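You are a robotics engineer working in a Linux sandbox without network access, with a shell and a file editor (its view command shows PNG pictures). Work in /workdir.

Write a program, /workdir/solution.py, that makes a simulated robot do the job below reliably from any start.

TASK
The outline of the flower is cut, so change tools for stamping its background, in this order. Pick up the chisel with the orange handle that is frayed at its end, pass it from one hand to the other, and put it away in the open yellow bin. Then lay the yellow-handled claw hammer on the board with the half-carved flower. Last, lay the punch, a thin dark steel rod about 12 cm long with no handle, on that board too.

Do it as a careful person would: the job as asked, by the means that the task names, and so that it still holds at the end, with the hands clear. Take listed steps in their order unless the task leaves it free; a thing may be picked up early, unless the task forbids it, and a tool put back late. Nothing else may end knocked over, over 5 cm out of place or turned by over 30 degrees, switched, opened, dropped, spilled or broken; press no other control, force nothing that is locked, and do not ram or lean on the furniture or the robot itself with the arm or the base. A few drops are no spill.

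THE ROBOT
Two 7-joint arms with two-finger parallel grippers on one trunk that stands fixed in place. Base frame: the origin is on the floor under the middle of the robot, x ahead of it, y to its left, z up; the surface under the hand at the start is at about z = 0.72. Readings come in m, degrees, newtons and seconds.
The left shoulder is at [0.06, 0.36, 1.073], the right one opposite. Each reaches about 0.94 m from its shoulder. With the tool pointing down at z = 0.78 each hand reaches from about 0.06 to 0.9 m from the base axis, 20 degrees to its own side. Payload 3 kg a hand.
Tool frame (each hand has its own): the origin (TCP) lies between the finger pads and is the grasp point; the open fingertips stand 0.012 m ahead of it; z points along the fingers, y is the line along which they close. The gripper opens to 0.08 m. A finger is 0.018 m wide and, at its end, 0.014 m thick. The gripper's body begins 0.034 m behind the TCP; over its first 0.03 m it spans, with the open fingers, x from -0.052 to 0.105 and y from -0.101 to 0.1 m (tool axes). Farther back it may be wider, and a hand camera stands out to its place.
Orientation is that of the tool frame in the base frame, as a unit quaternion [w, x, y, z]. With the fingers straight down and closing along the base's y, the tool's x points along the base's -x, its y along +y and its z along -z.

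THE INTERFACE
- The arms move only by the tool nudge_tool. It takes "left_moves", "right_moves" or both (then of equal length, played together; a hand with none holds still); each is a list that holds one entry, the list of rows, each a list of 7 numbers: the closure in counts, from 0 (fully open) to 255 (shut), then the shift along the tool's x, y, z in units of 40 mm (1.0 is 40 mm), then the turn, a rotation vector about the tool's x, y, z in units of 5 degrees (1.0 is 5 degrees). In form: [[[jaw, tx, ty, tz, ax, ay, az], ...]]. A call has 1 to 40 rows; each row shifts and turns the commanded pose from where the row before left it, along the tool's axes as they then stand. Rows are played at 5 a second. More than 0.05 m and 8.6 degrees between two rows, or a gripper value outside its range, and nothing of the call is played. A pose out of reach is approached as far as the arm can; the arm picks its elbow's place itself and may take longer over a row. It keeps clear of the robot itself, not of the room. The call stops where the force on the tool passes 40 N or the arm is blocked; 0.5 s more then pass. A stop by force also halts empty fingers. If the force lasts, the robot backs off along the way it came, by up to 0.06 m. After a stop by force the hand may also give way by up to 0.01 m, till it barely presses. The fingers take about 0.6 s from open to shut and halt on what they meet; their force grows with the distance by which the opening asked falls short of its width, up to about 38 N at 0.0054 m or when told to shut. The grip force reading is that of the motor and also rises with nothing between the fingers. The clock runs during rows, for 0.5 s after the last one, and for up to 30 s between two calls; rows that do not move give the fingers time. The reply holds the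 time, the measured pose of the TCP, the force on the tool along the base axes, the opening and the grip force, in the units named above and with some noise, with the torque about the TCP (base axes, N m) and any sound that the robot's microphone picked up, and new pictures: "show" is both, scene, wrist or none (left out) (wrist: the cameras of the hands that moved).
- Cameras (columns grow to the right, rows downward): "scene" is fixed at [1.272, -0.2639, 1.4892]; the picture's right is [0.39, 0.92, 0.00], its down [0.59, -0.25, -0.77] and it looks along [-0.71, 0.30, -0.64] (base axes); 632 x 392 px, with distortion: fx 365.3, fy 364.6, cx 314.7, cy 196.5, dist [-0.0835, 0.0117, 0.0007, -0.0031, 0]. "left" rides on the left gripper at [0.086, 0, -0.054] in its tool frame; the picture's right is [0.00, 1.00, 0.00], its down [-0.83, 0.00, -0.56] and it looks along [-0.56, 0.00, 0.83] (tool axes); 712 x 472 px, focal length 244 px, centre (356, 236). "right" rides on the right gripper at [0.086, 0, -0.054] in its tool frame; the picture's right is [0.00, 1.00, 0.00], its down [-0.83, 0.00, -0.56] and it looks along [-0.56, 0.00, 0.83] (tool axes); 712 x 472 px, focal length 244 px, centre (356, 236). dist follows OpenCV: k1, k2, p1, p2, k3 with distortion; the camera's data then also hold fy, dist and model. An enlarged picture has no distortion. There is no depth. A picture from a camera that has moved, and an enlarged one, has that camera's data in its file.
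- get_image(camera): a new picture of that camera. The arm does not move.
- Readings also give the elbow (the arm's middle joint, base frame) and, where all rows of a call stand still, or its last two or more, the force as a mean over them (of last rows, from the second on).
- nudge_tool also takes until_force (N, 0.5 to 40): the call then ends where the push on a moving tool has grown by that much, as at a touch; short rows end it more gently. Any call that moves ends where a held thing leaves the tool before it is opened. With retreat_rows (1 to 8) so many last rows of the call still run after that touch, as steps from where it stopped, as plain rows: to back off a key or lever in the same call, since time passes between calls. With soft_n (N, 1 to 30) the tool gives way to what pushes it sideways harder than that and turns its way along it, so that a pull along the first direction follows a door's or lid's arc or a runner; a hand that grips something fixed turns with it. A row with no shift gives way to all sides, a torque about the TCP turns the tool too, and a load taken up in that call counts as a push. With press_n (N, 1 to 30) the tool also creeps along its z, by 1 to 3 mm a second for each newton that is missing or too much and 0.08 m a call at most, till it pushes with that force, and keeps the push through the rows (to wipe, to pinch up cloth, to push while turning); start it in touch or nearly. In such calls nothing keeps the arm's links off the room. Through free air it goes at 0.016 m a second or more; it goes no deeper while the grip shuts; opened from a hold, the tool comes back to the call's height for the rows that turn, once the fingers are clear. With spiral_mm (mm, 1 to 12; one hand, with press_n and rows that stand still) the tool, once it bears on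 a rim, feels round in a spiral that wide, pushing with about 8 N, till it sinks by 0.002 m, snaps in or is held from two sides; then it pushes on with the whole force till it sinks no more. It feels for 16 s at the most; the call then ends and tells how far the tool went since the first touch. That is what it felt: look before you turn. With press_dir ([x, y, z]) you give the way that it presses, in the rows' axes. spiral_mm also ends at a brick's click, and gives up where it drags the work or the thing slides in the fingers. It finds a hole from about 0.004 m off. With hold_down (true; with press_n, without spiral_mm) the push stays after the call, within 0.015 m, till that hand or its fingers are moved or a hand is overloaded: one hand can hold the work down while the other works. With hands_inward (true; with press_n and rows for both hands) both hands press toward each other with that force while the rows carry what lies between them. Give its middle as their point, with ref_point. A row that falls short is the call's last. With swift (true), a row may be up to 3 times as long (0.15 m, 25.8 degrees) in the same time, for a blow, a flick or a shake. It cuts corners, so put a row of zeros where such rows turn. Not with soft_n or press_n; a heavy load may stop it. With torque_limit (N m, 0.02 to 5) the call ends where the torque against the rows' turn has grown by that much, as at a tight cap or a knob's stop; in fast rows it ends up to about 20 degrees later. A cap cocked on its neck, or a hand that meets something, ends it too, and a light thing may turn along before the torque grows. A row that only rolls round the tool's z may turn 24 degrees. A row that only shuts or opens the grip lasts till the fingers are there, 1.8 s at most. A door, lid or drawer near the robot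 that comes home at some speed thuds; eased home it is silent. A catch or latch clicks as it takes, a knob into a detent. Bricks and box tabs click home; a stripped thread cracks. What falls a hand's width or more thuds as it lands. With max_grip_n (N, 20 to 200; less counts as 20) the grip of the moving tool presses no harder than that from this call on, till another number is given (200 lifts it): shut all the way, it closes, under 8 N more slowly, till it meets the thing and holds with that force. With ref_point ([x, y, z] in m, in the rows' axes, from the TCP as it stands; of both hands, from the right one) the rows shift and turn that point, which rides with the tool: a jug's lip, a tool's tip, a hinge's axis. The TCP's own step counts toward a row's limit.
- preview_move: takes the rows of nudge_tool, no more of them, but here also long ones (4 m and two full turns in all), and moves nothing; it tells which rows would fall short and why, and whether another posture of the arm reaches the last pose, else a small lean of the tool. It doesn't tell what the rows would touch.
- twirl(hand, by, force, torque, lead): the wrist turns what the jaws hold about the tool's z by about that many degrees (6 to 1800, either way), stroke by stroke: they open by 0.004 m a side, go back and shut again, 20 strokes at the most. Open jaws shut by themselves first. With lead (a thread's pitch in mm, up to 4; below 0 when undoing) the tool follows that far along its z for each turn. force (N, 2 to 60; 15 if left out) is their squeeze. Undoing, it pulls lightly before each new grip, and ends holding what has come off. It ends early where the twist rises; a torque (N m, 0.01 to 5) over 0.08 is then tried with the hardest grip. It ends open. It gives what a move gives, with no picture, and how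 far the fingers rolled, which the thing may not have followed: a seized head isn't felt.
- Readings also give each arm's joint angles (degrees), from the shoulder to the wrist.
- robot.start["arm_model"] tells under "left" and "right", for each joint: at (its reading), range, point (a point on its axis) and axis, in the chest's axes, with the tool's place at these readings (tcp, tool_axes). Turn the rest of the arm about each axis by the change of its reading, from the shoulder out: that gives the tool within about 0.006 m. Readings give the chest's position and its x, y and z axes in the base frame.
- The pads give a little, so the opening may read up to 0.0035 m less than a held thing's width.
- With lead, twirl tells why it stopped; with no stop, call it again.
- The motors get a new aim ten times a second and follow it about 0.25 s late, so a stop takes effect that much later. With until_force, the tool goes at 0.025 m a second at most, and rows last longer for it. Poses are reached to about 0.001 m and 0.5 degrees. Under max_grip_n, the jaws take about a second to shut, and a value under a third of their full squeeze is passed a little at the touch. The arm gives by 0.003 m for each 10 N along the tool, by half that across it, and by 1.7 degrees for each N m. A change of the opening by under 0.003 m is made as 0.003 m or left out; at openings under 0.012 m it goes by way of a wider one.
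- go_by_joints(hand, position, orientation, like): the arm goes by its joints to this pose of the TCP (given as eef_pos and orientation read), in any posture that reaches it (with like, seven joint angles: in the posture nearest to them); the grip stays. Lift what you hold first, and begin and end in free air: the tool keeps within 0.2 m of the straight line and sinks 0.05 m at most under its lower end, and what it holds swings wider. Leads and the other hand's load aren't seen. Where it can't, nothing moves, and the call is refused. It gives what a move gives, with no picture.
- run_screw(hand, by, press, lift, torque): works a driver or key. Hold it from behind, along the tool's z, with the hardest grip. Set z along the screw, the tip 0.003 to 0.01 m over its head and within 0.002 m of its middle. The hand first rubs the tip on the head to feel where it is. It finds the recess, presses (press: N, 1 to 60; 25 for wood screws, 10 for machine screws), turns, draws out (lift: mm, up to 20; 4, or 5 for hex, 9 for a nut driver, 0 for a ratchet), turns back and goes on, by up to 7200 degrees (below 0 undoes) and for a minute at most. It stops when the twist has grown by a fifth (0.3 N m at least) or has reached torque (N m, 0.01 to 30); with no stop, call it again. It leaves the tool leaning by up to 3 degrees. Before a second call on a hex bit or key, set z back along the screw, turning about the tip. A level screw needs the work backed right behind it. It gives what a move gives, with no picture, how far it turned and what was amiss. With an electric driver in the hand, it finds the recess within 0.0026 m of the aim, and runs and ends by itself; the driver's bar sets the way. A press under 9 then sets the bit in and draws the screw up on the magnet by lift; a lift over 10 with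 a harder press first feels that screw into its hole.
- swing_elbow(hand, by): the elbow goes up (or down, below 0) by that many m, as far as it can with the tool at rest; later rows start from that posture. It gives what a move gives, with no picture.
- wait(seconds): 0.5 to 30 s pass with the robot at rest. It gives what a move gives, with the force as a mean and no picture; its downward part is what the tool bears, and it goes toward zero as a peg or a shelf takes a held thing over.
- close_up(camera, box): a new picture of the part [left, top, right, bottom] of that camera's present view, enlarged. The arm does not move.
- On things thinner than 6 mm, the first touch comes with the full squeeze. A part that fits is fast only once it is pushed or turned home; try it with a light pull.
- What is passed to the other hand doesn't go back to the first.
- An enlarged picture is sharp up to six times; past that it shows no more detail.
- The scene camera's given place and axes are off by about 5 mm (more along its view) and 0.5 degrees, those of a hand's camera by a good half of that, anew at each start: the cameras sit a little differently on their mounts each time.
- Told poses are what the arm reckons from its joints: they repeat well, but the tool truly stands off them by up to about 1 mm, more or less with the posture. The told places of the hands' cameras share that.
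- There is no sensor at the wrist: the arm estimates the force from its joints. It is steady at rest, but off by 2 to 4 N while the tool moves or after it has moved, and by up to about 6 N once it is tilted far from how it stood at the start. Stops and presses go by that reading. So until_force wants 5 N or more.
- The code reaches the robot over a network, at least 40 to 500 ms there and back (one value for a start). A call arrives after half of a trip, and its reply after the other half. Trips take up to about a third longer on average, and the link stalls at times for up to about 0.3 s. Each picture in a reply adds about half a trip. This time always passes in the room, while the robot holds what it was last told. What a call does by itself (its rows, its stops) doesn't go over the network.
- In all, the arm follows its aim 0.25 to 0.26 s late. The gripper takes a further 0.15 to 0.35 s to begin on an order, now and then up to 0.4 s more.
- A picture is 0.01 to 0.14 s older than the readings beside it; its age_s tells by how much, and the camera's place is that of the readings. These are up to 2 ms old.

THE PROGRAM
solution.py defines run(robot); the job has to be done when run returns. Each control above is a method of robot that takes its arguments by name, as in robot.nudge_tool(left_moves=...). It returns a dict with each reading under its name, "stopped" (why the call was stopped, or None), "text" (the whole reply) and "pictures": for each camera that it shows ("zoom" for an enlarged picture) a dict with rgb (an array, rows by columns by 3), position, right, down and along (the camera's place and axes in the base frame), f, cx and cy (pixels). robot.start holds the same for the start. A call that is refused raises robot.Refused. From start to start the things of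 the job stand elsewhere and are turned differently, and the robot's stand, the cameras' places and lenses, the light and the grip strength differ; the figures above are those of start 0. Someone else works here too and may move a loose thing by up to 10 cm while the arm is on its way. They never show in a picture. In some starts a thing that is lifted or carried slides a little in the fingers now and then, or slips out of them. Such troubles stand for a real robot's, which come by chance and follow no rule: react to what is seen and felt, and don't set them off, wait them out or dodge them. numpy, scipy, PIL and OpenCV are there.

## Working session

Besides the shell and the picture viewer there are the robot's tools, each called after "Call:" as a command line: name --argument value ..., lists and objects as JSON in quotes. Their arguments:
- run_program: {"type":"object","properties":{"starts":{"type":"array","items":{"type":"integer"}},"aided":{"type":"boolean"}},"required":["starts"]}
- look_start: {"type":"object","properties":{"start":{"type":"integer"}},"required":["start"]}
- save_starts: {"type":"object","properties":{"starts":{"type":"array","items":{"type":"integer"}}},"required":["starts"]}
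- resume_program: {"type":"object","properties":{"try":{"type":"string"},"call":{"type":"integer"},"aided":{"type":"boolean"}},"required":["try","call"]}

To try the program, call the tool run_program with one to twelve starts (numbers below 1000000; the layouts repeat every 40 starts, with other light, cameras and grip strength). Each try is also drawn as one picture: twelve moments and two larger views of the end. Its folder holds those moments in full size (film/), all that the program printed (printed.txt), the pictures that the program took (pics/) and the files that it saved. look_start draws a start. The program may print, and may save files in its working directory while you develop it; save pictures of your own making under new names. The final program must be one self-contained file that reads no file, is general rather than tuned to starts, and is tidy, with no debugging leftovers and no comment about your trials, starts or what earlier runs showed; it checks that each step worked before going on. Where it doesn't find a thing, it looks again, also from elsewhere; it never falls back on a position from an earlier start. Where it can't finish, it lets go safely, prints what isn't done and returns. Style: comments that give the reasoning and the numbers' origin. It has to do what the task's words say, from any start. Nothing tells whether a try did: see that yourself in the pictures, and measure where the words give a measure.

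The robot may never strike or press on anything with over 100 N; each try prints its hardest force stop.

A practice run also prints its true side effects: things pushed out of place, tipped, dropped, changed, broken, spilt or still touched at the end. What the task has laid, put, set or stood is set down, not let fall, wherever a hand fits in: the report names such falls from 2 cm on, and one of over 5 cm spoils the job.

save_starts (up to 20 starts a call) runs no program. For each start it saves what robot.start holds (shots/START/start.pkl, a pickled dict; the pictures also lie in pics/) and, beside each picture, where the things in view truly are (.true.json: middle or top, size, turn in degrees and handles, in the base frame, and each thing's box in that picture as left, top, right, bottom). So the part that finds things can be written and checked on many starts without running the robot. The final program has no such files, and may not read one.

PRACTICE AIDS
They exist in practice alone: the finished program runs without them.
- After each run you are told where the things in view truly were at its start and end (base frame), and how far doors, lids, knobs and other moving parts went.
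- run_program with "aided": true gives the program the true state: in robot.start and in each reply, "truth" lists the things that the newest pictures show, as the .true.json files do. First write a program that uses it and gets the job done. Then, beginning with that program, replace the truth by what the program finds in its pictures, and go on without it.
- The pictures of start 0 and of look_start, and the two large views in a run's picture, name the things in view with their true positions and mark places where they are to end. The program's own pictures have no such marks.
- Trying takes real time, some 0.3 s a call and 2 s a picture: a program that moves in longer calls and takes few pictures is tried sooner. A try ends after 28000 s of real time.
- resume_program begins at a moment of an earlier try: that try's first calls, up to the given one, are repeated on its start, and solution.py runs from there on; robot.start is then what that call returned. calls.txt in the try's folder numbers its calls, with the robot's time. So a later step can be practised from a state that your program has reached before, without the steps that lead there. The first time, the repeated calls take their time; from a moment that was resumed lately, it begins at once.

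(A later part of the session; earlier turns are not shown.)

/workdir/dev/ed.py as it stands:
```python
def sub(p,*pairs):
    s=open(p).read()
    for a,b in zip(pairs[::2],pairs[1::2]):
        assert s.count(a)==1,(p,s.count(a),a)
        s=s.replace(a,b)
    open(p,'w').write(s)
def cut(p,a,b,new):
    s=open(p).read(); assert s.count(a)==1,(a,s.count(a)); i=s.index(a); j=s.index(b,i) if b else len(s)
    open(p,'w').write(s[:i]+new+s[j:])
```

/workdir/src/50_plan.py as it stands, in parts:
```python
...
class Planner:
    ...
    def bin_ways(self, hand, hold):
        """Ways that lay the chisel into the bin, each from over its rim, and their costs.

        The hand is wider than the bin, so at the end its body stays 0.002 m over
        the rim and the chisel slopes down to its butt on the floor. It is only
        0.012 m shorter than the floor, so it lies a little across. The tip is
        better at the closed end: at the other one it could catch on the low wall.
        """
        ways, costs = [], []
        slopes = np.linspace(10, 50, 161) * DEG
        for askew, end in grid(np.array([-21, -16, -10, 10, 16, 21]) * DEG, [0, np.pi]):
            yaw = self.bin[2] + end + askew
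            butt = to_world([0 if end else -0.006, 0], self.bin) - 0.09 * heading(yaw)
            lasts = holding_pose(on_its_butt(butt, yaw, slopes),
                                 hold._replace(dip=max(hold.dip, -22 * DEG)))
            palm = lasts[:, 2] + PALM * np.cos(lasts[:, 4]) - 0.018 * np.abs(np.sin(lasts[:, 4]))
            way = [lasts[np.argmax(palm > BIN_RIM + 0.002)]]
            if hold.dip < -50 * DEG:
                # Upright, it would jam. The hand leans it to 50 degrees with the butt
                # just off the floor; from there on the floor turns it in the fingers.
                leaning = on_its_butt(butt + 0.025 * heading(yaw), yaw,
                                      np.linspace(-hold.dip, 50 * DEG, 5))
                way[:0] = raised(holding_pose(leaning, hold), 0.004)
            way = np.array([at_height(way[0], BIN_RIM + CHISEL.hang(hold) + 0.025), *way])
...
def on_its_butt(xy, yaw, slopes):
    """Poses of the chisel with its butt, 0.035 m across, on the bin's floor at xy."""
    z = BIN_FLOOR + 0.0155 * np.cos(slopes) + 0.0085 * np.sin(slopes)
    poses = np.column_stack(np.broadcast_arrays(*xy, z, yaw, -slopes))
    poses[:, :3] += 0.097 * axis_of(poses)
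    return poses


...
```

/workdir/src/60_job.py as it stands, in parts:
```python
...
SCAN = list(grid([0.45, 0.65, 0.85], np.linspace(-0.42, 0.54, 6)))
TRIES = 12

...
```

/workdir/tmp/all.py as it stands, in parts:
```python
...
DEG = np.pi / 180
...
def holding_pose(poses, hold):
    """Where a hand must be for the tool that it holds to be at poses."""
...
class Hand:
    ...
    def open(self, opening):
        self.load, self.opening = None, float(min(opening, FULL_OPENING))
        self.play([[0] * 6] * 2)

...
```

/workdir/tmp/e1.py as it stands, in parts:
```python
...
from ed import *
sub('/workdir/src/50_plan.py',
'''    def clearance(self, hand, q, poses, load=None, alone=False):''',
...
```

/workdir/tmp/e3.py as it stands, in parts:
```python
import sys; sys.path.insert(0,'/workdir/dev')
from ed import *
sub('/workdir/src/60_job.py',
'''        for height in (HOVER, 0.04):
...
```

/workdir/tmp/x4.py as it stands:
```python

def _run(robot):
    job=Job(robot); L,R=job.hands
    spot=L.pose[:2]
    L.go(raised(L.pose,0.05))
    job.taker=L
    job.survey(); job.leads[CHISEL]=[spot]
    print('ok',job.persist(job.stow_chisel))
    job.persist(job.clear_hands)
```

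Call:
resume_program --try "028_start225" --call 33 --aided true

```text
start 225: the program ran to its end; ended at 403 s after 101 calls; force stops 0; side effects: none; picture: runs/030_start225/film.png
truly, at the start (base frame, m): flat chisel with the frayed handle middle [0.676, -0.275, 0.734], turned 100.0 degrees; offcut bin middle [0.478, 0.318, 0.783], turned -67.0 degrees; claw hammer middle [0.797, 0.091, 0.734], turned 102.0 degrees; half-carved flower board middle [0.422, -0.162, 0.729], turned 90.0 degrees; matting punch middle [0.758, 0.326, 0.725], turned -66.0 degrees; folded sanding pad middle [0.688, -0.169, 0.724]; wood chip middle [0.52, 0.445, 0.721], turned -161.0 degrees; wood chip middle [0.41, 0.455, 0.721], turned -105.0 degrees; pink table cover middle [0.591, -0.175, 0.699], its own corners [[0.968, -0.453, 0.595], [0.968, 0.22, 0.72], [0.347, 0.208, 0.595], [0.313, -0.486, 0.561]], 76% lying open
truly, at the end (base frame, m): flat chisel with the frayed handle middle [0.484, 0.335, 0.736], turned 1.0 degrees; offcut bin middle [0.478, 0.318, 0.783], turned -67.0 degrees; claw hammer middle [0.797, 0.091, 0.734], turned 102.0 degrees; half-carved flower board middle [0.422, -0.162, 0.729], turned 90.0 degrees; matting punch middle [0.758, 0.326, 0.725], turned -66.0 degrees; practice blank middle [0.445, 0.65, 0.729], turned 92.0 degrees; pencil middle [0.555, 0.56, 0.724], turned 93.0 degrees; wood chip middle [0.595, 0.69, 0.721], turned 95.0 degrees; wooden mallet middle [0.75, 0.755, 0.75], turned -178.0 degrees
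Once more: the chisel lay where no hand could take it. t=252
Once more: the chisel lay where no hand could take it. t=284
Once more: the chisel lay where no hand could take it. t=322
ok True t=388
real 733 cpu 147 t=403 t=403
```

```bash
cd /workdir && cat runs/029_start230/detail.txt | cut -c1-200; echo; cat runs/030_start225/detail.txt | cut -c1-200
```

```text
  find_box bin [0.385 0.214 0.199] err [   8.7    4.7 -179.6] t=120 pic 3
  find_box board [ 0.376 -0.157  1.323] err [ 5.1 -0.2 -1.2] t=120 pic 3
  tool_fits chisel [0.277 0.734 0.734] dip 3 s0.23 fnan | [0.492 0.716 0.734] dip 3 s0.22 fnan err [516.8  27.3  -2.9] true z 0.83 t=158 pic 5
  tool_fits chisel [0.334 0.215 0.831] dip -89 s0.44 f0.73 | [0.309 0.213 0.826] dip -72 s0.29 f-0.11 err [-4.2 -2.5 53.8] true z 0.83 t=171 pic 7
  follow_box bin [0.392 0.218 3.337] err [1.  1.9 0.2] t=171 pic 7
  hover left [0.333 0.215 0.912] yaw -213 pitch -8 cost 2.9 st 0.078 depth 0.0030 open 0.034 t=192 pic 7
  confirm chisel OK s0.55 shown 1.00 d [-10.1  -4.8] -2.8 err [ -6.3 -13.5  51. ] t=192 pic 8
  confirm chisel OK s0.58 shown 1.00 d [-0.4 -1.4] -5.2 err [ -6.1 -13.8  51. ] t=194 pic 9
  feel left False dz 0.0004 z 0.9122 F [-0.9  0.6  1.2] {'creep': 0.005} t=198 pic 9
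  shut left 0.0032 t=200 pic 9
   inhand left chisel off [-0.013  0.001  0.003] tilt 91 exp 89 w 0.0032 t=202
  dip_by_handle -81 -> -81 t=202 pic 10
   inhand left chisel off [-0.013  0.001  0.003] tilt 91 exp 81 w 0.0032 t=211
  dip_by_handle -81 -> -81 t=211 pic 11
  follow_box bin [0.39  0.218 3.342] err [3.8 1.6 0.5] t=211 pic 11
  feel left False dz -0.0000 z 0.8811 F [ 0.3  0.1 -0.3] {'force': 14} t=224 pic 11
  feel left False dz -0.0009 z 0.8128 F [ 0.2 -0.5  1.3] {'force': 12, 'creep': 0.006} t=229 pic 11
   MOVED flat chisel with the frayed handle [0.357, 0.222, 0.972] -11.0 -> [0.403, 0.203, 0.736] 0.0 159
  tool_fits chisel [0.398 0.2   0.738] dip 3 s0.62 f0.85 | [0.31  0.196 0.738] dip 3 s0.27 f0.69 err [-5.3 -3.   0.2] true z 0.736 t=237 pic 13
  follow_box bin [0.39  0.214 3.337] err [4.3 3.8 0.2] t=237 pic 13
ok True
real 388 cpu 71 t=254

  find_box bin [0.479 0.321 3.555] err [-2.  -2.7  0.7] t=113 pic 3
  find_box board None  t=113 pic 3
  find_box board [ 0.426 -0.159  1.56 ] err [ 3.  -3.9 -0.6] t=122 pic 4
  tool_fits chisel [ 0.357 -0.145  0.752] dip 3 s0.21 f-0.17 | [0.289 0.017 0.752] dip 3 s0.20 fnan err [-253.3 -322.1 -111.2] true z 0.734 t=152 pic 6
  tool_fits chisel [ 0.437 -0.163  0.826] dip -54 s0.21 f0.07 | [0.391 0.025 0.752] dip 3 s0.20 f-0.01 err [-179.1 -356.1  -32.2] true z 0.734 t=166 pic 8
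  tool_fits chisel [0.545 0.224 0.734] dip 3 s0.40 fnan | [0.495 0.174 0.809] dip -55 s0.32 f0.49 err [ 6.7 -0.6 -2. ] true z 0.734 t=178 pic 10
  tool_fits chisel [ 0.431 -0.028  0.752] dip 3 s0.23 fnan | [ 0.396 -0.164  0.752] dip 3 s0.22 fnan err [-156.8 -223.4   51.5] true z 0.734 t=191 pic 12
  tool_fits chisel [0.533 0.225 0.734] dip 3 s0.53 f0.66 | [0.499 0.221 0.827] dip -86 s0.31 f0.64 err [-4.9  2.9 -1. ] true z 0.734 t=209 pic 14
  tool_fits chisel [0.533 0.226 0.734] dip 3 s0.60 f0.68 | [0.491 0.685 0.734] dip 3 s0.27 f0.08 err [-4.4  3.6 -2.1] true z 0.734 t=221 pic 16
  hover None t=221 pic 16
  hover left [0.541 0.201 0.764] yaw -100 pitch 44 cost 6.0 DRAG 0.0 [ 0.017 -0.099] t=240 pic 16
  feel left True dz 0.0094 z 0.7663 F [-1.8  0.   0.8] {'creep': 0.014} t=244 pic 16
  feel left False dz 0.0029 z 0.7662 F [-2.5  0.6  8.6] {'force': 20} t=245 pic 16
  feel left False dz -0.0025 z 0.7639 F [-0.7  1.6 -2.4] {'force': 20} t=251 pic 16
Once more: the chisel lay where no hand could take it.
   MOVED flat chisel with the frayed handle [0.538, 0.223, 0.734] 12.0 -> [0.54, 0.208, 0.734] 11.0 161
  tool_fits chisel [0.533 0.207 0.734] dip 3 s0.66 f0.69 | [0.495 0.213 0.818] dip -66 s0.30 f0.62 err [-7.3 -0.1 -0.7] true z 0.734 t=256 pic 18
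  hover None t=256 pic 18
  hover left [0.539 0.189 0.764] yaw -100 pitch 44 cost 2.8 DRAG 0.0 [ 0.011 -0.059] t=274 pic 18
  feel left True dz 0.0097 z 0.7666 F [-0.8  1.8 -0.8] {'creep': 0.014} t=278 pic 18
  feel left False dz 0.0028 z 0.7664 F [-0.4  1.5  5.5] {'force': 20} t=278 pic 18
  feel left False dz -0.0030 z 0.7633 F [-0.7  0.5 -0.7] {'force': 20} t=283 pic 18
Once more: the chisel lay where no hand could take it.
   MOVED flat chisel with the frayed handle [0.54, 0.208, 0.734] 11.0 -> [0.542, 0.195, 0.734] 12.0 117
  tool_fits chisel [0.541 0.194 0.734] dip 3 s0.57 f0.71 | [0.539 0.199 0.734] dip 3 s0.37 f0.72 err [-1.4 -1.  -0.3] true z 0.734 t=288 pic 20
  hover None t=288 pic 20
  hover right [0.464 0.158 0.764] yaw 130 pitch -20 cost 1.7 DRAG 0.0 [ 0.025 -0.016] t=313 pic 20
  feel right True dz 0.0087 z 0.7654 F [2.7 0.7 1.9] {'creep': 0.014} t=317 pic 20
  feel right False dz 0.0025 z 0.7649 F [ 1.8 -0.9  5.7] {'force': 20} t=318 pic 20
  feel right False dz -0.0032 z 0.7617 F [ 1.5  3.5 -0.1] {'force': 20} t=321 pic 20
Once more: the chisel lay where no hand could take it.
   MOVED flat chisel with the frayed handle [0.542, 0.195, 0.734] 12.0 -> [0.558, 0.192, 0.734] 10.0 69
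  tool_fits chisel [0.559 0.191 0.734] dip 3 s0.54 f0.68 | [0.462 0.178 0.734] dip 3 s0.30 f0.67 err [ 1.  -1.2 -1.1] true z 0.734 t=333 pic 22
  hover left [0.639 0.203 0.736] yaw 9 pitch 25 cost 5.3 st 0.078 depth 0.0075 open 0.034 t=349 pic 22
  confirm chisel OK s0.66 shown 0.72 d [-3. -2.] 0.1 err [-2.1 -3.2 -1. ] t=349 pic 23
  confirm chisel OK s0.69 shown 0.66 d [0.2 3.3] -1.9 err [-1.8  0.2 -2.9] t=351 pic 24
  feel left False dz -0.0002 z 0.7361 F [-2.2  0.9  0.6] {'creep': 0.005} t=355 pic 24
  shut left 0.0034 t=356 pic 24
   inhand left chisel off [-0.008 -0.001  0.01 ] tilt 90 exp 3 w 0.0034 t=359
  dip_by_handle -22 -> -33 t=359 pic 25
   inhand left chisel off [-0.009 -0.001  0.007] tilt 90 exp 32 w 0.0034 t=364
  dip_by_handle -33 -> -49 t=364 pic 26
  follow_box bin [0.477 0.315 3.54 ] err [ 2.3  2.6 -0.2] t=364 pic 26
   inhand left chisel off [ 0.005 -0.001 -0.009] tilt 90 exp 49 w 0.0034 t=366
  dip_by_handle -49 -> -51 t=366 pic 27
  follow_box bin [0.476 0.315 3.531] err [ 2.8  2.4 -0.7] t=366 pic 27
  feel left False dz 0.0004 z 0.8136 F [-0.8  2.   0. ] {'force': 12, 'creep': 0.006} t=380 pic 27
   MOVED flat chisel with the frayed handle [0.493, 0.316, 1.005] 8.0 -> [0.484, 0.335, 0.736] 1.0 171
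  tool_fits chisel [0.485 0.333 0.738] dip 3 s0.69 f0.86 | [0.489 0.306 0.824] dip -69 s0.33 f0.48 err [ 0.6 -2.2 -0.3] true z 0.736 t=388 pic 29
  follow_box bin [0.48  0.316 3.546] err [-0.6  2.8  0.2] t=388 pic 29
ok True
real 733 cpu 147 t=403
```

```bash
cd /workdir && cat > tmp/e4.py <<'EOF'
import sys; sys.path.insert(0,'/workdir/dev')
from ed import *
sub('/workdir/src/60_job.py','TRIES = 12','TRIES = 16')
EOF
python3 tmp/e4.py; dev/build.sh log
```

```text
1913 solution.py
```

Call:
run_program --starts '[233,235,236,237,238,239,240,241,242,243,244,245]' --aided true

```text
start 233: the program ran to its end; ended at 268 s after 97 calls; force stops 0; side effects: none; picture: runs/031_start233/film.png
truly, at the start (base frame, m): flat chisel with the frayed handle middle [0.677, -0.275, 0.734], turned 100.0 degrees; offcut bin middle [0.489, 0.34, 0.783], turned 98.0 degrees; claw hammer middle [0.797, 0.091, 0.734], turned 102.0 degrees; half-carved flower board middle [0.543, -0.111, 0.729], turned 90.0 degrees; matting punch middle [0.861, 0.306, 0.725], turned 50.0 degrees; pink table cover middle [0.591, -0.175, 0.699], its own corners [[0.968, -0.453, 0.595], [0.968, 0.22, 0.72], [0.341, 0.208, 0.595], [0.312, -0.482, 0.56]], 76% lying open; folded sanding pad middle [0.688, -0.169, 0.724]; wood chip middle [0.41, 0.455, 0.721], turned -105.0 degrees; pencil middle [0.555, 0.56, 0.724], turned 93.0 degrees; gouge middle [0.746, 0.453, 0.732], turned -179.0 degrees
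truly, at the end (base frame, m): offcut bin middle [0.489, 0.34, 0.783], turned 98.0 degrees; claw hammer middle [0.549, -0.114, 0.752], turned -1.0 degrees; half-carved flower board middle [0.543, -0.111, 0.729], turned 90.0 degrees; matting punch middle [0.602, -0.117, 0.743], turned 89.0 degrees; practice blank middle [0.445, 0.65, 0.729], turned 92.0 degrees; pencil middle [0.555, 0.56, 0.724], turned 93.0 degrees; wooden mallet middle [0.75, 0.755, 0.75], turned -178.0 degrees
The job is done. t=268
real 1294 cpu 89 t=268 t=268

start 235: the program ran to its end; ended at 291 s after 111 calls; force stops 0; side effects: none; picture: runs/031_start235/film.png
truly, at the start (base frame, m): flat chisel with the frayed handle middle [0.727, -0.275, 0.734], turned 100.0 degrees; offcut bin middle [0.517, 0.32, 0.783], turned 85.0 degrees; claw hammer middle [0.847, 0.091, 0.734], turned 102.0 degrees; half-carved flower board middle [0.593, -0.111, 0.729], turned 90.0 degrees; matting punch middle [0.815, 0.28, 0.725], turned 119.0 degrees; folded sanding pad middle [0.738, -0.169, 0.724]; pink table cover middle [0.642, -0.175, 0.699], its own corners [[1.018, -0.453, 0.595], [1.018, 0.22, 0.72], [0.403, 0.208, 0.595], [0.362, -0.482, 0.56]], 76% lying open; wood chip middle [0.57, 0.445, 0.721], turned -161.0 degrees; wrapped sweet middle [0.771, 0.002, 0.726], turned 140.0 degrees; wood chip middle [0.46, 0.455, 0.721], turned -105.0 degrees; gouge middle [0.796, 0.453, 0.732], turned -179.0 degrees
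truly, at the end (base frame, m): flat chisel with the frayed handle middle [0.524, 0.341, 0.736], turned 7.0 degrees; offcut bin middle [0.517, 0.32, 0.783], turned 85.0 degrees; claw hammer middle [0.602, -0.11, 0.752], turned -2.0 degrees; half-carved flower board middle [0.593, -0.111, 0.729], turned 90.0 degrees; matting punch middle [0.659, -0.14, 0.743], turned 89.0 degrees; practice blank middle [0.495, 0.65, 0.729], turned 92.0 degrees; pencil middle [0.605, 0.56, 0.724], turned 93.0 degrees; wood chip middle [0.645, 0.69, 0.721], turned 95.0 degrees
Once more: the chisel slipped out of the fingers. t=71
The job is done. t=291
real 1360 cpu 98 t=291 t=291

start 236: the program ran to its end; ended at 436 s after 173 calls; force stops 0; side effects: none; picture: runs/031_start236/film.png
truly, at the start (base frame, m): flat chisel with the frayed handle middle [0.778, -0.325, 0.734], turned 101.0 degrees; offcut bin middle [0.63, 0.266, 0.783], turned 100.0 degrees; claw hammer middle [0.897, 0.041, 0.734], turned 102.0 degrees; half-carved flower board middle [0.643, -0.161, 0.729], turned 90.0 degrees; matting punch middle [0.889, 0.229, 0.725], turned -41.0 degrees; folded sanding pad middle [0.788, -0.219, 0.724]; pink table cover middle [0.692, -0.225, 0.699], its own corners [[1.068, -0.503, 0.595], [1.068, 0.17, 0.72], [0.446, 0.158, 0.595], [0.413, -0.535, 0.56]], 76% lying open; wrapped sweet middle [0.821, -0.048, 0.726], turned 140.0 degrees
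truly, at the end (base frame, m): offcut bin middle [0.628, 0.268, 0.783], turned 99.0 degrees; claw hammer middle [0.628, -0.179, 0.752], turned -9.0 degrees; half-carved flower board middle [0.643, -0.161, 0.729], turned 90.0 degrees; matting punch middle [0.683, -0.198, 0.743], turned -100.0 degrees; practice blank middle [0.545, 0.6, 0.729], turned 92.0 degrees; pencil middle [0.655, 0.51, 0.724], turned 93.0 degrees
truly, parts that move: right bench drawer slides from 0 (shut) to 300 (open) mm: 0 at the start, 0 to 0 on the way, 0 at the end
Once more: the hammer slipped out of the fingers. t=173
Once more: the hammer slipped out of the fingers. t=201
Once more: the punch slipped out of the fingers. t=311
Once more: the punch slipped out of the fingers. t=343
Once more: the punch slipped out of the fingers. t=371
The job is done. t=436
real 1684 cpu 143 t=436 t=436

start 237: the program ran to its end; ended at 286 s after 98 calls; force stops 0; side effects: none; picture: runs/031_start237/film.png
truly, at the start (base frame, m): flat chisel with the frayed handle middle [0.726, -0.325, 0.734], turned 100.0 degrees; offcut bin middle [0.512, 0.252, 0.783], turned 13.0 degrees; claw hammer middle [0.847, 0.041, 0.734], turned 102.0 degrees; half-carved flower board middle [0.593, -0.161, 0.729], turned 90.0 degrees; matting punch middle [0.757, 0.324, 0.725], turned 164.0 degrees; pink table cover middle [0.642, -0.225, 0.699], its own corners [[1.018, -0.503, 0.595], [1.018, 0.17, 0.72], [0.397, 0.158, 0.595], [0.363, -0.535, 0.56]], 76% lying open; folded sanding pad middle [0.738, -0.219, 0.724]; wood chip middle [0.46, 0.405, 0.721], turned -105.0 degrees
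truly, at the end (base frame, m): flat chisel with the frayed handle middle [0.527, 0.256, 0.736], turned 87.0 degrees; offcut bin middle [0.511, 0.252, 0.783], turned 13.0 degrees; claw hammer middle [0.6, -0.161, 0.752], turned -1.0 degrees; half-carved flower board middle [0.593, -0.161, 0.729], turned 90.0 degrees; matting punch middle [0.651, -0.163, 0.743], turned 89.0 degrees; practice blank middle [0.495, 0.6, 0.729], turned 92.0 degrees; pencil middle [0.605, 0.51, 0.724], turned 93.0 degrees
The job is done. t=286
real 1354 cpu 91 t=286 t=286

start 238: the program ran to its end; ended at 271 s after 96 calls; force stops 0; side effects: none; picture: runs/031_start238/film.png
truly, at the start (base frame, m): flat chisel with the frayed handle middle [0.778, -0.325, 0.734], turned 101.0 degrees; offcut bin middle [0.611, 0.258, 0.783], turned -84.0 degrees; claw hammer middle [0.897, 0.041, 0.734], turned 102.0 degrees; half-carved flower board middle [0.553, -0.117, 0.729], turned -80.0 degrees; matting punch middle [0.832, 0.292, 0.725], turned 38.0 degrees; wood chip middle [0.51, 0.405, 0.721], turned -105.0 degrees; wood chip middle [0.62, 0.395, 0.721], turned -161.0 degrees; pink table cover middle [0.691, -0.225, 0.699], its own corners [[1.068, -0.503, 0.595], [1.068, 0.17, 0.72], [0.446, 0.157, 0.595], [0.413, -0.536, 0.56]], 76% lying open; folded sanding pad middle [0.788, -0.219, 0.724]
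truly, at the end (base frame, m): flat chisel with the frayed handle middle [0.624, 0.247, 0.736], turned 29.0 degrees; offcut bin middle [0.611, 0.258, 0.783], turned -84.0 degrees; claw hammer middle [0.533, -0.104, 0.752], turned -167.0 degrees; half-carved flower board middle [0.553, -0.118, 0.729], turned -80.0 degrees; matting punch middle [0.6, -0.048, 0.743], turned 99.0 degrees; practice blank middle [0.545, 0.6, 0.729], turned 92.0 degrees; wood chip middle [0.51, 0.405, 0.721], turned -105.0 degrees; pencil middle [0.655, 0.51, 0.724], turned 93.0 degrees
The job is done. t=271
real 1370 cpu 90 t=271 t=271

start 239: the program ran to its end; ended at 349 s after 134 calls; force stops 0; side effects: none; picture: runs/031_start239/film.png
truly, at the start (base frame, m): flat chisel with the frayed handle middle [0.726, -0.325, 0.734], turned 100.0 degrees; offcut bin middle [0.533, 0.243, 0.783], turned 178.0 degrees; claw hammer middle [0.847, 0.041, 0.734], turned 102.0 degrees; half-carved flower board middle [0.557, -0.155, 0.729], turned -93.0 degrees; matting punch middle [0.909, 0.325, 0.725], turned 25.0 degrees
truly, at the end (base frame, m): offcut bin middle [0.533, 0.235, 0.783], turned 179.0 degrees; claw hammer middle [0.553, -0.152, 0.752], turned 177.0 degrees; half-carved flower board middle [0.556, -0.156, 0.729], turned -93.0 degrees; matting punch middle [0.62, -0.095, 0.744], turned 86.0 degrees; practice blank middle [0.495, 0.6, 0.729], turned 92.0 degrees; pencil middle [0.605, 0.51, 0.724], turned 93.0 degrees
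truly, parts that move: right bench drawer slides from 0 (shut) to 300 (open) mm: 0 at the start, 0 to 0 on the way, 0 at the end
Once more: the chisel slipped out of the fingers. t=107
Once more: the punch slipped out of the fingers. t=222
Once more: the punch slipped out of the fingers. t=254
Once more: the punch slipped out of the fingers. t=288
The job is done. t=348
real 1423 cpu 126 t=348 t=348

start 240: the program ran to its end; ended at 257 s after 96 calls; force stops 0; side effects: none; picture: runs/031_start240/film.png
truly, at the start (base frame, m): flat chisel with the frayed handle middle [0.676, -0.275, 0.734], turned 100.0 degrees; offcut bin middle [0.51, 0.32, 0.783], turned 90.0 degrees; claw hammer middle [0.797, 0.091, 0.734], turned 102.0 degrees; half-carved flower board middle [0.449, -0.184, 0.729], turned -88.0 degrees; matting punch middle [0.84, 0.27, 0.725], turned 54.0 degrees; wood chip middle [0.52, 0.445, 0.721], turned -161.0 degrees; folded sanding pad middle [0.688, -0.169, 0.724]; pink table cover middle [0.591, -0.175, 0.699], its own corners [[0.968, -0.453, 0.595], [0.968, 0.22, 0.72], [0.347, 0.208, 0.595], [0.311, -0.483, 0.56]], 76% lying open; gouge middle [0.746, 0.453, 0.732], turned -179.0 degrees; pencil middle [0.555, 0.56, 0.724], turned 93.0 degrees; narrow chisel middle [0.781, 0.501, 0.732], turned -174.0 degrees
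truly, at the end (base frame, m): flat chisel with the frayed handle middle [0.5, 0.304, 0.736], turned -163.0 degrees; offcut bin middle [0.509, 0.321, 0.783], turned 89.0 degrees; claw hammer middle [0.444, -0.181, 0.752], turned -180.0 degrees; half-carved flower board middle [0.449, -0.185, 0.729], turned -88.0 degrees; matting punch middle [0.51, -0.152, 0.743], turned 91.0 degrees; practice blank middle [0.445, 0.65, 0.729], turned 92.0 degrees; pencil middle [0.555, 0.56, 0.724], turned 93.0 degrees; wooden mallet middle [0.75, 0.755, 0.75], turned -178.0 degrees
truly, parts that move: right bench drawer slides from 0 (shut) to 300 (open) mm: 0 at the start, 0 to 0 on the way, 0 at the end
The job is done. t=257
real 1047 cpu 86 t=257 t=257

start 241: the program ran to its end; ended at 265 s after 95 calls; force stops 0; side effects: none; picture: runs/031_start241/film.png
truly, at the start (base frame, m): flat chisel with the frayed handle middle [0.727, -0.375, 0.734], turned 100.0 degrees; offcut bin middle [0.522, 0.202, 0.783], turned -16.0 degrees; claw hammer middle [0.847, -0.009, 0.734], turned 102.0 degrees; half-carved flower board middle [0.524, -0.264, 0.729], turned 84.0 degrees; matting punch middle [0.949, 0.223, 0.725], turned -15.0 degrees; wood chip middle [0.46, 0.355, 0.721], turned -105.0 degrees
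truly, at the end (base frame, m): flat chisel with the frayed handle middle [0.541, 0.198, 0.736], turned 58.0 degrees; offcut bin middle [0.521, 0.202, 0.783], turned -17.0 degrees; claw hammer middle [0.529, -0.262, 0.752], turned -8.0 degrees; half-carved flower board middle [0.524, -0.264, 0.729], turned 84.0 degrees; matting punch middle [0.565, -0.307, 0.744], turned -108.0 degrees; practice blank middle [0.495, 0.55, 0.729], turned 92.0 degrees; pencil middle [0.605, 0.46, 0.724], turned 93.0 degrees
truly, parts that move: right bench drawer slides from 0 (shut) to 300 (open) mm: 0 at the start, 0 to 0 on the way, 0 at the end
The job is done. t=265
real 1315 cpu 87 t=265 t=265

start 242: the program ran to its end; ended at 290 s after 114 calls; force stops 0; side effects: none; picture: runs/031_start242/film.png
truly, at the start (base frame, m): flat chisel with the frayed handle middle [0.678, -0.325, 0.734], turned 101.0 degrees; offcut bin middle [0.463, 0.267, 0.783], turned -81.0 degrees; claw hammer middle [0.797, 0.041, 0.734], turned 102.0 degrees; half-carved flower board middle [0.458, -0.326, 0.729], turned -96.0 degrees; matting punch middle [0.788, 0.265, 0.725], turned 19.0 degrees; gouge middle [0.746, 0.403, 0.732], turned -179.0 degrees; pink table cover middle [0.591, -0.225, 0.699], its own corners [[0.968, -0.503, 0.595], [0.968, 0.17, 0.72], [0.344, 0.158, 0.595], [0.312, -0.536, 0.561]], 76% lying open
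truly, at the end (base frame, m): offcut bin middle [0.464, 0.266, 0.783], turned -81.0 degrees; claw hammer middle [0.469, -0.322, 0.752], turned -5.0 degrees; half-carved flower board middle [0.458, -0.326, 0.729], turned -96.0 degrees; matting punch middle [0.4, -0.343, 0.743], turned 83.0 degrees; practice blank middle [0.445, 0.6, 0.729], turned 92.0 degrees; pencil middle [0.555, 0.51, 0.724], turned 93.0 degrees; wooden mallet middle [0.75, 0.705, 0.75], turned -178.0 degrees
truly, parts that move: left bench drawer slides from 0 (shut) to 300 (open) mm: 0 at the start, 0 to 0 on the way, 0 at the end
Once more: the punch slipped out of the fingers. t=229
The job is done. t=290
real 1460 cpu 97 t=290 t=290

start 243: the program ran to its end; ended at 273 s after 96 calls; force stops 0; side effects: none; picture: runs/031_start243/film.png
truly, at the start (base frame, m): flat chisel with the frayed handle middle [0.728, -0.325, 0.734], turned 101.0 degrees; offcut bin middle [0.516, 0.235, 0.783], turned -34.0 degrees; claw hammer middle [0.847, 0.041, 0.734], turned 102.0 degrees; half-carved flower board middle [0.543, -0.134, 0.729], turned 91.0 degrees; matting punch middle [0.866, 0.311, 0.725], turned 29.0 degrees; wood chip middle [0.46, 0.405, 0.721], turned -105.0 degrees; pencil middle [0.605, 0.51, 0.724], turned 93.0 degrees; gouge middle [0.796, 0.403, 0.732], turned -179.0 degrees; folded sanding pad middle [0.738, -0.219, 0.724]; pink table cover middle [0.642, -0.225, 0.699], its own corners [[1.018, -0.503, 0.595], [1.018, 0.17, 0.72], [0.397, 0.158, 0.595], [0.363, -0.537, 0.561]], 76% lying open
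truly, at the end (base frame, m): flat chisel with the frayed handle middle [0.532, 0.227, 0.736], turned 42.0 degrees; offcut bin middle [0.516, 0.235, 0.783], turned -34.0 degrees; claw hammer middle [0.547, -0.135, 0.752], turned 0.0 degrees; half-carved flower board middle [0.542, -0.135, 0.729], turned 91.0 degrees; matting punch middle [0.604, -0.168, 0.744], turned 91.0 degrees; practice blank middle [0.495, 0.6, 0.729], turned 92.0 degrees; pencil middle [0.605, 0.51, 0.724], turned 93.0 degrees
truly, parts that move: right bench drawer slides from 0 (shut) to 300 (open) mm: 0 at the start, 0 to 0 on the way, 0 at the end
The job is done. t=273
real 1304 cpu 91 t=273 t=273

start 244: the program ran to its end; ended at 405 s after 147 calls; force stops 0; side effects: flat chisel with the frayed handle was let fall 4 cm into its place; picture: runs/031_start244/film.png
truly, at the start (base frame, m): flat chisel with the frayed handle middle [0.626, -0.325, 0.734], turned 100.0 degrees; offcut bin middle [0.419, 0.269, 0.783], turned 80.0 degrees; claw hammer middle [0.747, 0.041, 0.734], turned 102.0 degrees; half-carved flower board middle [0.457, -0.122, 0.729], turned -88.0 degrees; matting punch middle [0.897, 0.222, 0.725], turned -129.0 degrees; folded sanding pad middle [0.638, -0.219, 0.724]; pink table cover middle [0.542, -0.225, 0.699], its own corners [[0.918, -0.503, 0.595], [0.918, 0.17, 0.72], [0.298, 0.158, 0.595], [0.263, -0.537, 0.561]], 76% lying open
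truly, at the end (base frame, m): flat chisel with the frayed handle middle [0.423, 0.254, 0.736], turned 11.0 degrees; offcut bin middle [0.419, 0.269, 0.783], turned 80.0 degrees; claw hammer middle [0.461, -0.117, 0.752], turned 0.0 degrees; half-carved flower board middle [0.457, -0.122, 0.729], turned -88.0 degrees; matting punch middle [0.519, -0.147, 0.743], turned -89.0 degrees; practice blank middle [0.395, 0.6, 0.729], turned 92.0 degrees; pencil middle [0.505, 0.51, 0.724], turned 93.0 degrees; wooden mallet middle [0.7, 0.705, 0.75], turned -178.0 degrees; wood chip middle [0.36, 0.405, 0.721], turned -105.0 degrees; wood chip middle [0.47, 0.395, 0.721], turned -161.0 degrees
Once more: the chisel slipped out of the fingers. t=102
Once more: the punch slipped out of the fingers. t=306
Once more: the punch slipped out of the fingers. t=341
The job is done. t=405
real 1654 cpu 135 t=405 t=405

start 245: the program ran to its end; ended at 286 s after 104 calls; force stops 0; side effects: none; picture: runs/031_start245/film.png
truly, at the start (base frame, m): flat chisel with the frayed handle middle [0.677, -0.325, 0.734], turned 100.0 degrees; offcut bin middle [0.459, 0.217, 0.783], turned -20.0 degrees; claw hammer middle [0.797, 0.041, 0.734], turned 102.0 degrees; half-carved flower board middle [0.489, -0.192, 0.729], turned -99.0 degrees; matting punch middle [0.778, 0.303, 0.725], turned 46.0 degrees; wood chip middle [0.52, 0.395, 0.721], turned -161.0 degrees; wood chip middle [0.41, 0.405, 0.721], turned -105.0 degrees; pencil middle [0.555, 0.51, 0.724], turned 93.0 degrees; gouge middle [0.746, 0.403, 0.732], turned -179.0 degrees; pink table cover middle [0.591, -0.225, 0.699], its own corners [[0.968, -0.503, 0.595], [0.968, 0.17, 0.72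], [0.345, 0.158, 0.595], [0.311, -0.529, 0.56]], 76% lying open
truly, at the end (base frame, m): flat chisel with the frayed handle middle [0.473, 0.217, 0.736], turned 57.0 degrees; offcut bin middle [0.458, 0.216, 0.783], turned -20.0 degrees; claw hammer middle [0.507, -0.187, 0.752], turned -8.0 degrees; half-carved flower board middle [0.49, -0.193, 0.729], turned -99.0 degrees; matting punch middle [0.431, -0.21, 0.743], turned 79.0 degrees; practice blank middle [0.445, 0.6, 0.729], turned 92.0 degrees; pencil middle [0.555, 0.51, 0.724], turned 93.0 degrees; wooden mallet middle [0.75, 0.705, 0.75], turned -178.0 degrees
The job is done. t=286
real 1362 cpu 95 t=286 t=286
```

```bash
cd /workdir && sed -n '10,40p' runs/031_start244/detail.txt | cut -c1-200; grep -l "let fall" -r runs/*/printed.txt runs/*/calls.txt 2>/dev/null | head
```

```text
  station_by_butt -0.040 -> -0.035 t=70 pic 8
   inhand right chisel off [-0.001 -0.001  0.004] tilt 84 exp 90 w 0.0288 t=88
  station_by_butt -0.035 -> -0.034 t=88 pic 9
  feel left False dz 0.0006 z 1.0016 F [-0.1  0.3 -1.5] {} t=92 pic 9
  shut left 0.0046 t=94 pic 9
Once more: the chisel slipped out of the fingers.
   MOVED flat chisel with the frayed handle [0.54, -0.116, 0.921] 85.0 -> [0.582, 0.03, 0.734] 91.0 130
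  tool_fits chisel [0.58  0.032 0.734] dip 3 s0.61 f0.88 | [ 0.555 -0.014  0.806] dip -52 s0.31 f0.88 err [1.8 1.6 0.5] true z 0.734 t=114 pic 11
  tool_fits chisel [0.585 0.026 0.734] dip 3 s0.71 f0.90 | [ 0.585 -0.067  0.734] dip 3 s0.35 f0.81 err [-4.1 -3.1 -0.4] true z 0.734 t=137 pic 13
  hover left [0.584 0.106 0.736] yaw 91 pitch 15 cost 3.3 st 0.078 depth 0.0064 open 0.034 t=155 pic 13
  confirm chisel OK s0.75 shown 0.66 d [0.2 5. ] 0.9 err [-3.8  1.9  0.5] t=155 pic 14
  confirm chisel OK s0.75 shown 0.59 d [ 0.4 -0.5] -0.3 err [-3.3  1.4  0.2] t=157 pic 15
  feel left False dz -0.0001 z 0.7356 F [-0.8 -2.  -0.9] {'creep': 0.005} t=162 pic 15
  shut left 0.0035 t=163 pic 15
   inhand left chisel off [-0.003  0.    -0.002] tilt 90 exp 3 w 0.0035 t=166
  dip_by_handle -12 -> -17 t=166 pic 16
   inhand left chisel off [-0.004  0.001  0.002] tilt 90 exp 23 w 0.0035 t=173
  dip_by_handle -17 -> -11 t=173 pic 17
  follow_box bin [ 0.416  0.272 -0.181] err [-3.7  2.6 -0.4] t=173 pic 17
  feel left False dz 0.0008 z 0.8157 F [-0.3 -0.5 -1.9] {'force': 12, 'creep': 0.006} t=188 pic 17
   MOVED flat chisel with the frayed handle [0.412, 0.275, 1.02] 5.0 -> [0.423, 0.254, 0.736] 11.0 171
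  tool_fits chisel [0.417 0.255 0.738] dip 3 s0.65 f0.89 | [0.425 0.283 0.822] dip -65 s0.31 f0.54 err [-6.   2.5 -0.6] true z 0.736 t=197 pic 19
  follow_box bin [0.418 0.272 6.106] err [-1.4  2.6 -0.2] t=197 pic 19
  tool_fits hammer [0.748 0.039 0.734] dip 0 s0.64 f0.89 | [0.746 0.039 0.734] dip 0 s0.63 f0.87 err [ 0.7  2.9 -0.1] true z 0.734 t=218 pic 21
  hover left [0.67  0.023 0.737] yaw 12 pitch 0 cost 0.9 st -0.08 depth 0.0030 open 0.051 t=231 pic 21
  confirm hammer OK s0.63 shown 1.00 d [-0.4 -2. ] 0.1 err [ 0.3  0.9 -0. ] t=231 pic 22
  confirm hammer OK s0.60 shown 0.88 d [ 0.4 -0.2] 0.6 err [0.7 0.8 0.5] t=233 pic 23
  feel left False dz 0.0003 z 0.7373 F [ 0.   0.1 -1.4] {'creep': 0.005} t=238 pic 23
  shut left 0.0276 t=239 pic 23
   inhand left hammer off [ 0.02   0.006 -0.042] tilt 45 exp 0 w 0.0276 t=246
  follow_box board [ 0.461 -0.116  1.6  ] err [-6.3  4.4 -0.3] t=246 pic 24
```

```bash
cd /workdir && cat > tmp/e5.py <<'EOF'
import sys; sys.path.insert(0,'/workdir/dev')
from ed import *
sub('/workdir/src/50_plan.py',
'''        ways, costs = [], []
        slopes = np.linspace(10, 50, 161) * DEG
''','''        ways, costs = [], []
        slopes = np.linspace(10, 50, 161) * DEG
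        # The floor is to turn it in the fingers by 10 degrees at least, twice the error
        # of its dip, so that the butt surely bears when they open.
        turned = hold._replace(dip=max(hold.dip + 10 * DEG, -22 * DEG))
''',
'''            lasts = holding_pose(on_its_butt(butt, yaw, slopes),
                                 hold._replace(dip=max(hold.dip, -22 * DEG)))
''','''            lasts = holding_pose(on_its_butt(butt, yaw, slopes), turned)
''')
EOF
python3 tmp/e5.py; sed -n '28,45p' runs/031_start244/calls.txt | cut -c1-100;  dev/exp.sh tmp/x4.py
```

```text
28 88.0 s get_image
29 91.7 s nudge_tool
30 94.1 s nudge_tool
31 95.7 s nudge_tool
32 97.3 s nudge_tool
33 100.3 s nudge_tool
34 102.1 s wait
35 106.8 s nudge_tool
36 110.8 s nudge_tool
37 112.4 s nudge_tool
38 112.7 s get_image
39 114.4 s nudge_tool
40 114.7 s get_image
41 128.8 s nudge_tool
42 133.2 s nudge_tool
43 135.1 s nudge_tool
44 135.4 s get_image
45 137.1 s nudge_tool
1924 solution.py
```

Call:
resume_program --try "031_start244" --call 34 --aided true

```text
start 244: the program ran to its end; ended at 1190 s after 310 calls; force stops 0; side effects: chisel on the floor; picture: runs/032_start244/film.png
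truly, at the start (base frame, m): flat chisel with the frayed handle middle [0.626, -0.325, 0.734], turned 100.0 degrees; offcut bin middle [0.419, 0.269, 0.783], turned 80.0 degrees; claw hammer middle [0.747, 0.041, 0.734], turned 102.0 degrees; half-carved flower board middle [0.457, -0.122, 0.729], turned -88.0 degrees; matting punch middle [0.897, 0.222, 0.725], turned -129.0 degrees; folded sanding pad middle [0.638, -0.219, 0.724]; pink table cover middle [0.542, -0.225, 0.699], its own corners [[0.918, -0.503, 0.595], [0.918, 0.17, 0.72], [0.298, 0.158, 0.595], [0.263, -0.537, 0.561]], 76% lying open
truly, at the end (base frame, m): flat chisel with the frayed handle middle [-0.16, 0.202, 0.012], turned 33.0 degrees; offcut bin middle [0.419, 0.269, 0.783], turned 80.0 degrees; claw hammer middle [0.747, 0.041, 0.734], turned 102.0 degrees; half-carved flower board middle [0.457, -0.122, 0.729], turned -88.0 degrees; matting punch middle [0.897, 0.222, 0.725], turned -129.0 degrees; practice blank middle [0.395, 0.6, 0.729], turned 92.0 degrees; pencil middle [0.505, 0.51, 0.724], turned 93.0 degrees; wooden mallet middle [0.7, 0.705, 0.75], turned -178.0 degrees; wood chip middle [0.36, 0.405, 0.721], turned -105.0 degrees; wood chip middle [0.47, 0.395, 0.721], turned -161.0 degrees
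Once more: the chisel slipped out of the fingers. t=218
Once more: the chisel is nowhere to be seen. t=532
Once more: the chisel is nowhere to be seen. t=862
Once more: the chisel is nowhere to be seen. t=890
Once more: the chisel is nowhere to be seen. t=913
Once more: the chisel is nowhere to be seen. t=933
Once more: the chisel is nowhere to be seen. t=955
Once more: the chisel is nowhere to be seen. t=981
Once more: the chisel is nowhere to be seen. t=1007
Once more: the chisel is nowhere to be seen. t=1032
Once more: the chisel is nowhere to be seen. t=1057
Once more: the chisel is nowhere to be seen. t=1082
Once more: the chisel is nowhere to be seen. t=1106
Once more: the chisel is nowhere to be seen. t=1129
Once more: the chisel is nowhere to be seen. t=1152
Once more: the chisel is nowhere to be seen. t=1180
ok False t=1180
real 2344 cpu 627 t=1190 t=1190
```

```bash
cd /workdir && tail -18 runs/032_start244/detail.txt | cut -c1-200
```

```text
Once more: the chisel is nowhere to be seen.
  tool_fits chisel [0.643 0.179 0.734] dip 3 s0.20 fnan | [ 0.731 -0.308  0.734] dip 3 s0.20 fnan err [ 660.9 -457.    15.1] true z 0.012 t=1068 pic 124
  tool_fits chisel [0.742 0.44  0.734] dip 3 s0.26 f-0.03 | [0.909 0.546 0.734] dip 3 s0.21 fnan err [ 886.1 -291.4  149. ] true z 0.012 t=1082 pic 126
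Once more: the chisel is nowhere to be seen.
  tool_fits chisel [0.575 0.498 0.734] dip 3 s0.22 fnan | [ 0.584 -0.306  0.752] dip 3 s0.20 fnan err [ 777.9 -152.1  -27.8] true z 0.012 t=1094 pic 128
  tool_fits chisel [0.726 0.449 0.734] dip 3 s0.29 f0.14 | [0.919 0.526 0.734] dip 3 s0.20 fnan err [ 877.5 -275.7  156.7] true z 0.012 t=1106 pic 130
Once more: the chisel is nowhere to be seen.
  tool_fits chisel [0.348 0.7   0.734] dip 3 s0.22 fnan | [ 0.583 -0.101  0.734] dip 3 s0.21 fnan err [697.5 140.4  51.3] true z 0.012 t=1117 pic 132
  tool_fits chisel [0.743 0.442 0.734] dip 3 s0.26 f0.04 | [0.911 0.39  0.734] dip 3 s0.21 fnan err [ 888.1 -291.1  148.2] true z 0.012 t=1129 pic 134
Once more: the chisel is nowhere to be seen.
  tool_fits chisel [0.536 0.453 0.734] dip 3 s0.22 fnan | [ 0.609 -0.16   0.734] dip 3 s0.21 fnan err [ 720.  -168.3  -45.9] true z 0.012 t=1140 pic 136
  tool_fits chisel [0.741 0.452 0.734] dip 3 s0.28 f0.11 | [0.915 0.532 0.734] dip 3 s0.20 fnan err [ 892.  -281.2  156.7] true z 0.012 t=1152 pic 138
Once more: the chisel is nowhere to be seen.
  tool_fits chisel [ 0.61  -0.133  0.752] dip 3 s0.22 fnan | [0.469 0.483 0.734] dip 3 s0.21 f-0.00 err [ 463.1 -700.4  -15.1] true z 0.012 t=1165 pic 140
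  tool_fits chisel [0.742 0.441 0.734] dip 3 s0.27 f0.08 | [0.925 0.522 0.734] dip 3 s0.20 fnan err [ 886.4 -290.8  149. ] true z 0.012 t=1180 pic 142
Once more: the chisel is nowhere to be seen.
ok False
real 2344 cpu 627 t=1190
```

```bash
cd /workdir && head -24 runs/032_start244/detail.txt | cut -c1-220; sed -n '33,75p' runs/032_start244/calls.txt | tr '\n' ';'
```

```text
  find_box bin [ 0.415  0.271 -0.175] err [-4.7  1.  -0. ] t=117 pic 3
  find_box board [ 0.452 -0.122  1.568] err [ 0.  -5.  -2.2] t=117 pic 3
  tool_fits chisel [0.581 0.032 0.734] dip 3 s0.64 f0.88 | [ 0.587 -0.062  0.734] dip 3 s0.30 f0.69 err [2.4 1.3 0.1] true z 0.734 t=157 pic 5
  tool_fits chisel [0.585 0.027 0.734] dip 3 s0.58 f0.79 | [ 0.581 -0.007  0.822] dip -72 s0.31 f0.60 err [-3.3 -2.7 -0. ] true z 0.734 t=179 pic 7
  hover left [0.583 0.105 0.735] yaw 91 pitch 5 cost 3.5 st 0.078 depth 0.0052 open 0.034 t=198 pic 7
  confirm chisel OK s0.63 shown 0.59 d [-0.8  4.3] 0.4 err [-4.1  1.6  0.3] t=198 pic 8
  confirm chisel OK s0.66 shown 0.56 d [1.3 0.2] -0.1 err [-2.8  1.8  0.3] t=200 pic 9
  feel left False dz 0.0003 z 0.7350 F [ 0.1  0.7 -1. ] {'creep': 0.005} t=205 pic 9
  shut left 0.0035 t=207 pic 9
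   inhand left chisel off [-0.004  0.001 -0.001] tilt 90 exp 3 w 0.0035 t=210
  dip_by_handle -2 -> -1 t=210 pic 10
Once more: the chisel slipped out of the fingers.
   MOVED flat chisel with the frayed handle [0.581, 0.031, 0.949] 91.0 -> [-0.16, 0.202, 0.012] 33.0 175
  tool_fits chisel [ 0.58  -0.415  0.734] dip 3 s0.20 fnan | [ 0.326 -0.369  0.752] dip 3 s0.20 fnan err [ 284.3 -920.8  -96.9] true z 0.012 t=224 pic 12
  tool_fits chisel [0.74  0.447 0.734] dip 3 s0.25 f0.10 | [0.929 0.526 0.734] dip 3 s0.20 fnan err [ 888.8 -284.6  149.4] true z 0.012 t=240 pic 14
  tool_fits chisel [0.494 0.586 0.734] dip 3 s0.22 f-0.00 | [ 0.396 -0.336  0.752] dip 3 s0.19 fnan err [ 757.9  -34.  -122.8] true z 0.012 t=254 pic 16
  tool_fits chisel [0.204 0.105 0.734] dip 3 s0.19 fnan | [0.239 0.02  0.734] dip 3 s0.17 fnan err [ 252.2 -279.5   90.3] true z 0.012 t=276 pic 18
  tool_fits chisel [0.69  0.405 0.734] dip 3 s0.30 f0.06 | [0.537 0.626 0.734] dip 3 s0.24 fnan err [ 823.4 -292.3  149.5] true z 0.012 t=296 pic 20
  tool_fits chisel [0.327 0.505 0.734] dip 3 s0.20 fnan | [ 0.463 -0.021  0.752] dip 3 s0.20 f-0.17 err [573.5 -10.6  39.7] true z 0.012 t=312 pic 22
  tool_fits chisel [0.689 0.397 0.734] dip 3 s0.31 fnan | [0.882 0.41  0.734] dip 3 s0.22 fnan err [ 818.7 -298.6  148.2] true z 0.012 t=332 pic 24
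  tool_fits chisel [0.723 0.452 0.734] dip 3 s0.28 f0.13 | [0.461 0.697 0.734] dip 3 s0.23 fnan err [ 876.4 -271.4  154. ] true z 0.012 t=351 pic 26
  tool_fits chisel [0.268 0.058 0.734] dip 3 s0.20 fnan | [0.467 0.049 0.752] dip 3 s0.18 fnan err [ 280.1 -353.6  138.6] true z 0.012 t=366 pic 28
  tool_fits chisel [0.727 0.452 0.734] dip 3 s0.29 f0.14 | [0.692 0.404 0.734] dip 3 s0.24 f0.06 err [ 879.9 -273.8  151.9] true z 0.012 t=379 pic 30
  tool_fits chisel [ 0.401 -0.078  0.752] dip 3 s0.22 fnan | [0.61  0.045 0.734] dip 3 s0.20 f-0.04 err [ 318.2 -540.    52.7] true z 0.012 t=393 pic 32
33 100.3 s nudge_tool;34 102.1 s wait;35 103.6 s nudge_tool;36 106.6 s nudge_tool;37 106.8 s get_image;38 109.9 s nudge_tool;39 110.2 s get_image;40 114.4 s nudge_tool;41 114.6 s get_image;42 117.4 s nudge_tool;43 117.7 s get_image;44 151.7 s nudge_tool;45 155.2 s nudge_tool;46 155.4 s get_image;47 157.2 s nudge_tool;48 157.4 s get_image;49 172.8 s nudge_tool;50 177.2 s nudge_tool;51 177.4 s get_image;52 179.4 s nudge_tool;53 179.7 s get_image;54 191.2 s nudge_tool;55 198.3 s nudge_tool;56 198.6 s get_image;57 200.4 s nudge_tool;58 200.7 s get_image;59 203.4 s nudge_tool;60 205.3 s nudge_tool;61 207.2 s nudge_tool;62 209.8 s nudge_tool;63 210.0 s get_image;64 216.0 s nudge_tool;65 217.8 s wait;66 220.2 s nudge_tool;67 222.0 s nudge_tool;68 222.3 s get_image;69 224.2 s nudge_tool;70 224.5 s get_image;71 237.7 s nudge_tool;72 238.0 s get_image;73 240.1 s nudge_tool;74 240.4 s get_image;75 252.0 s nudge_tool;
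```

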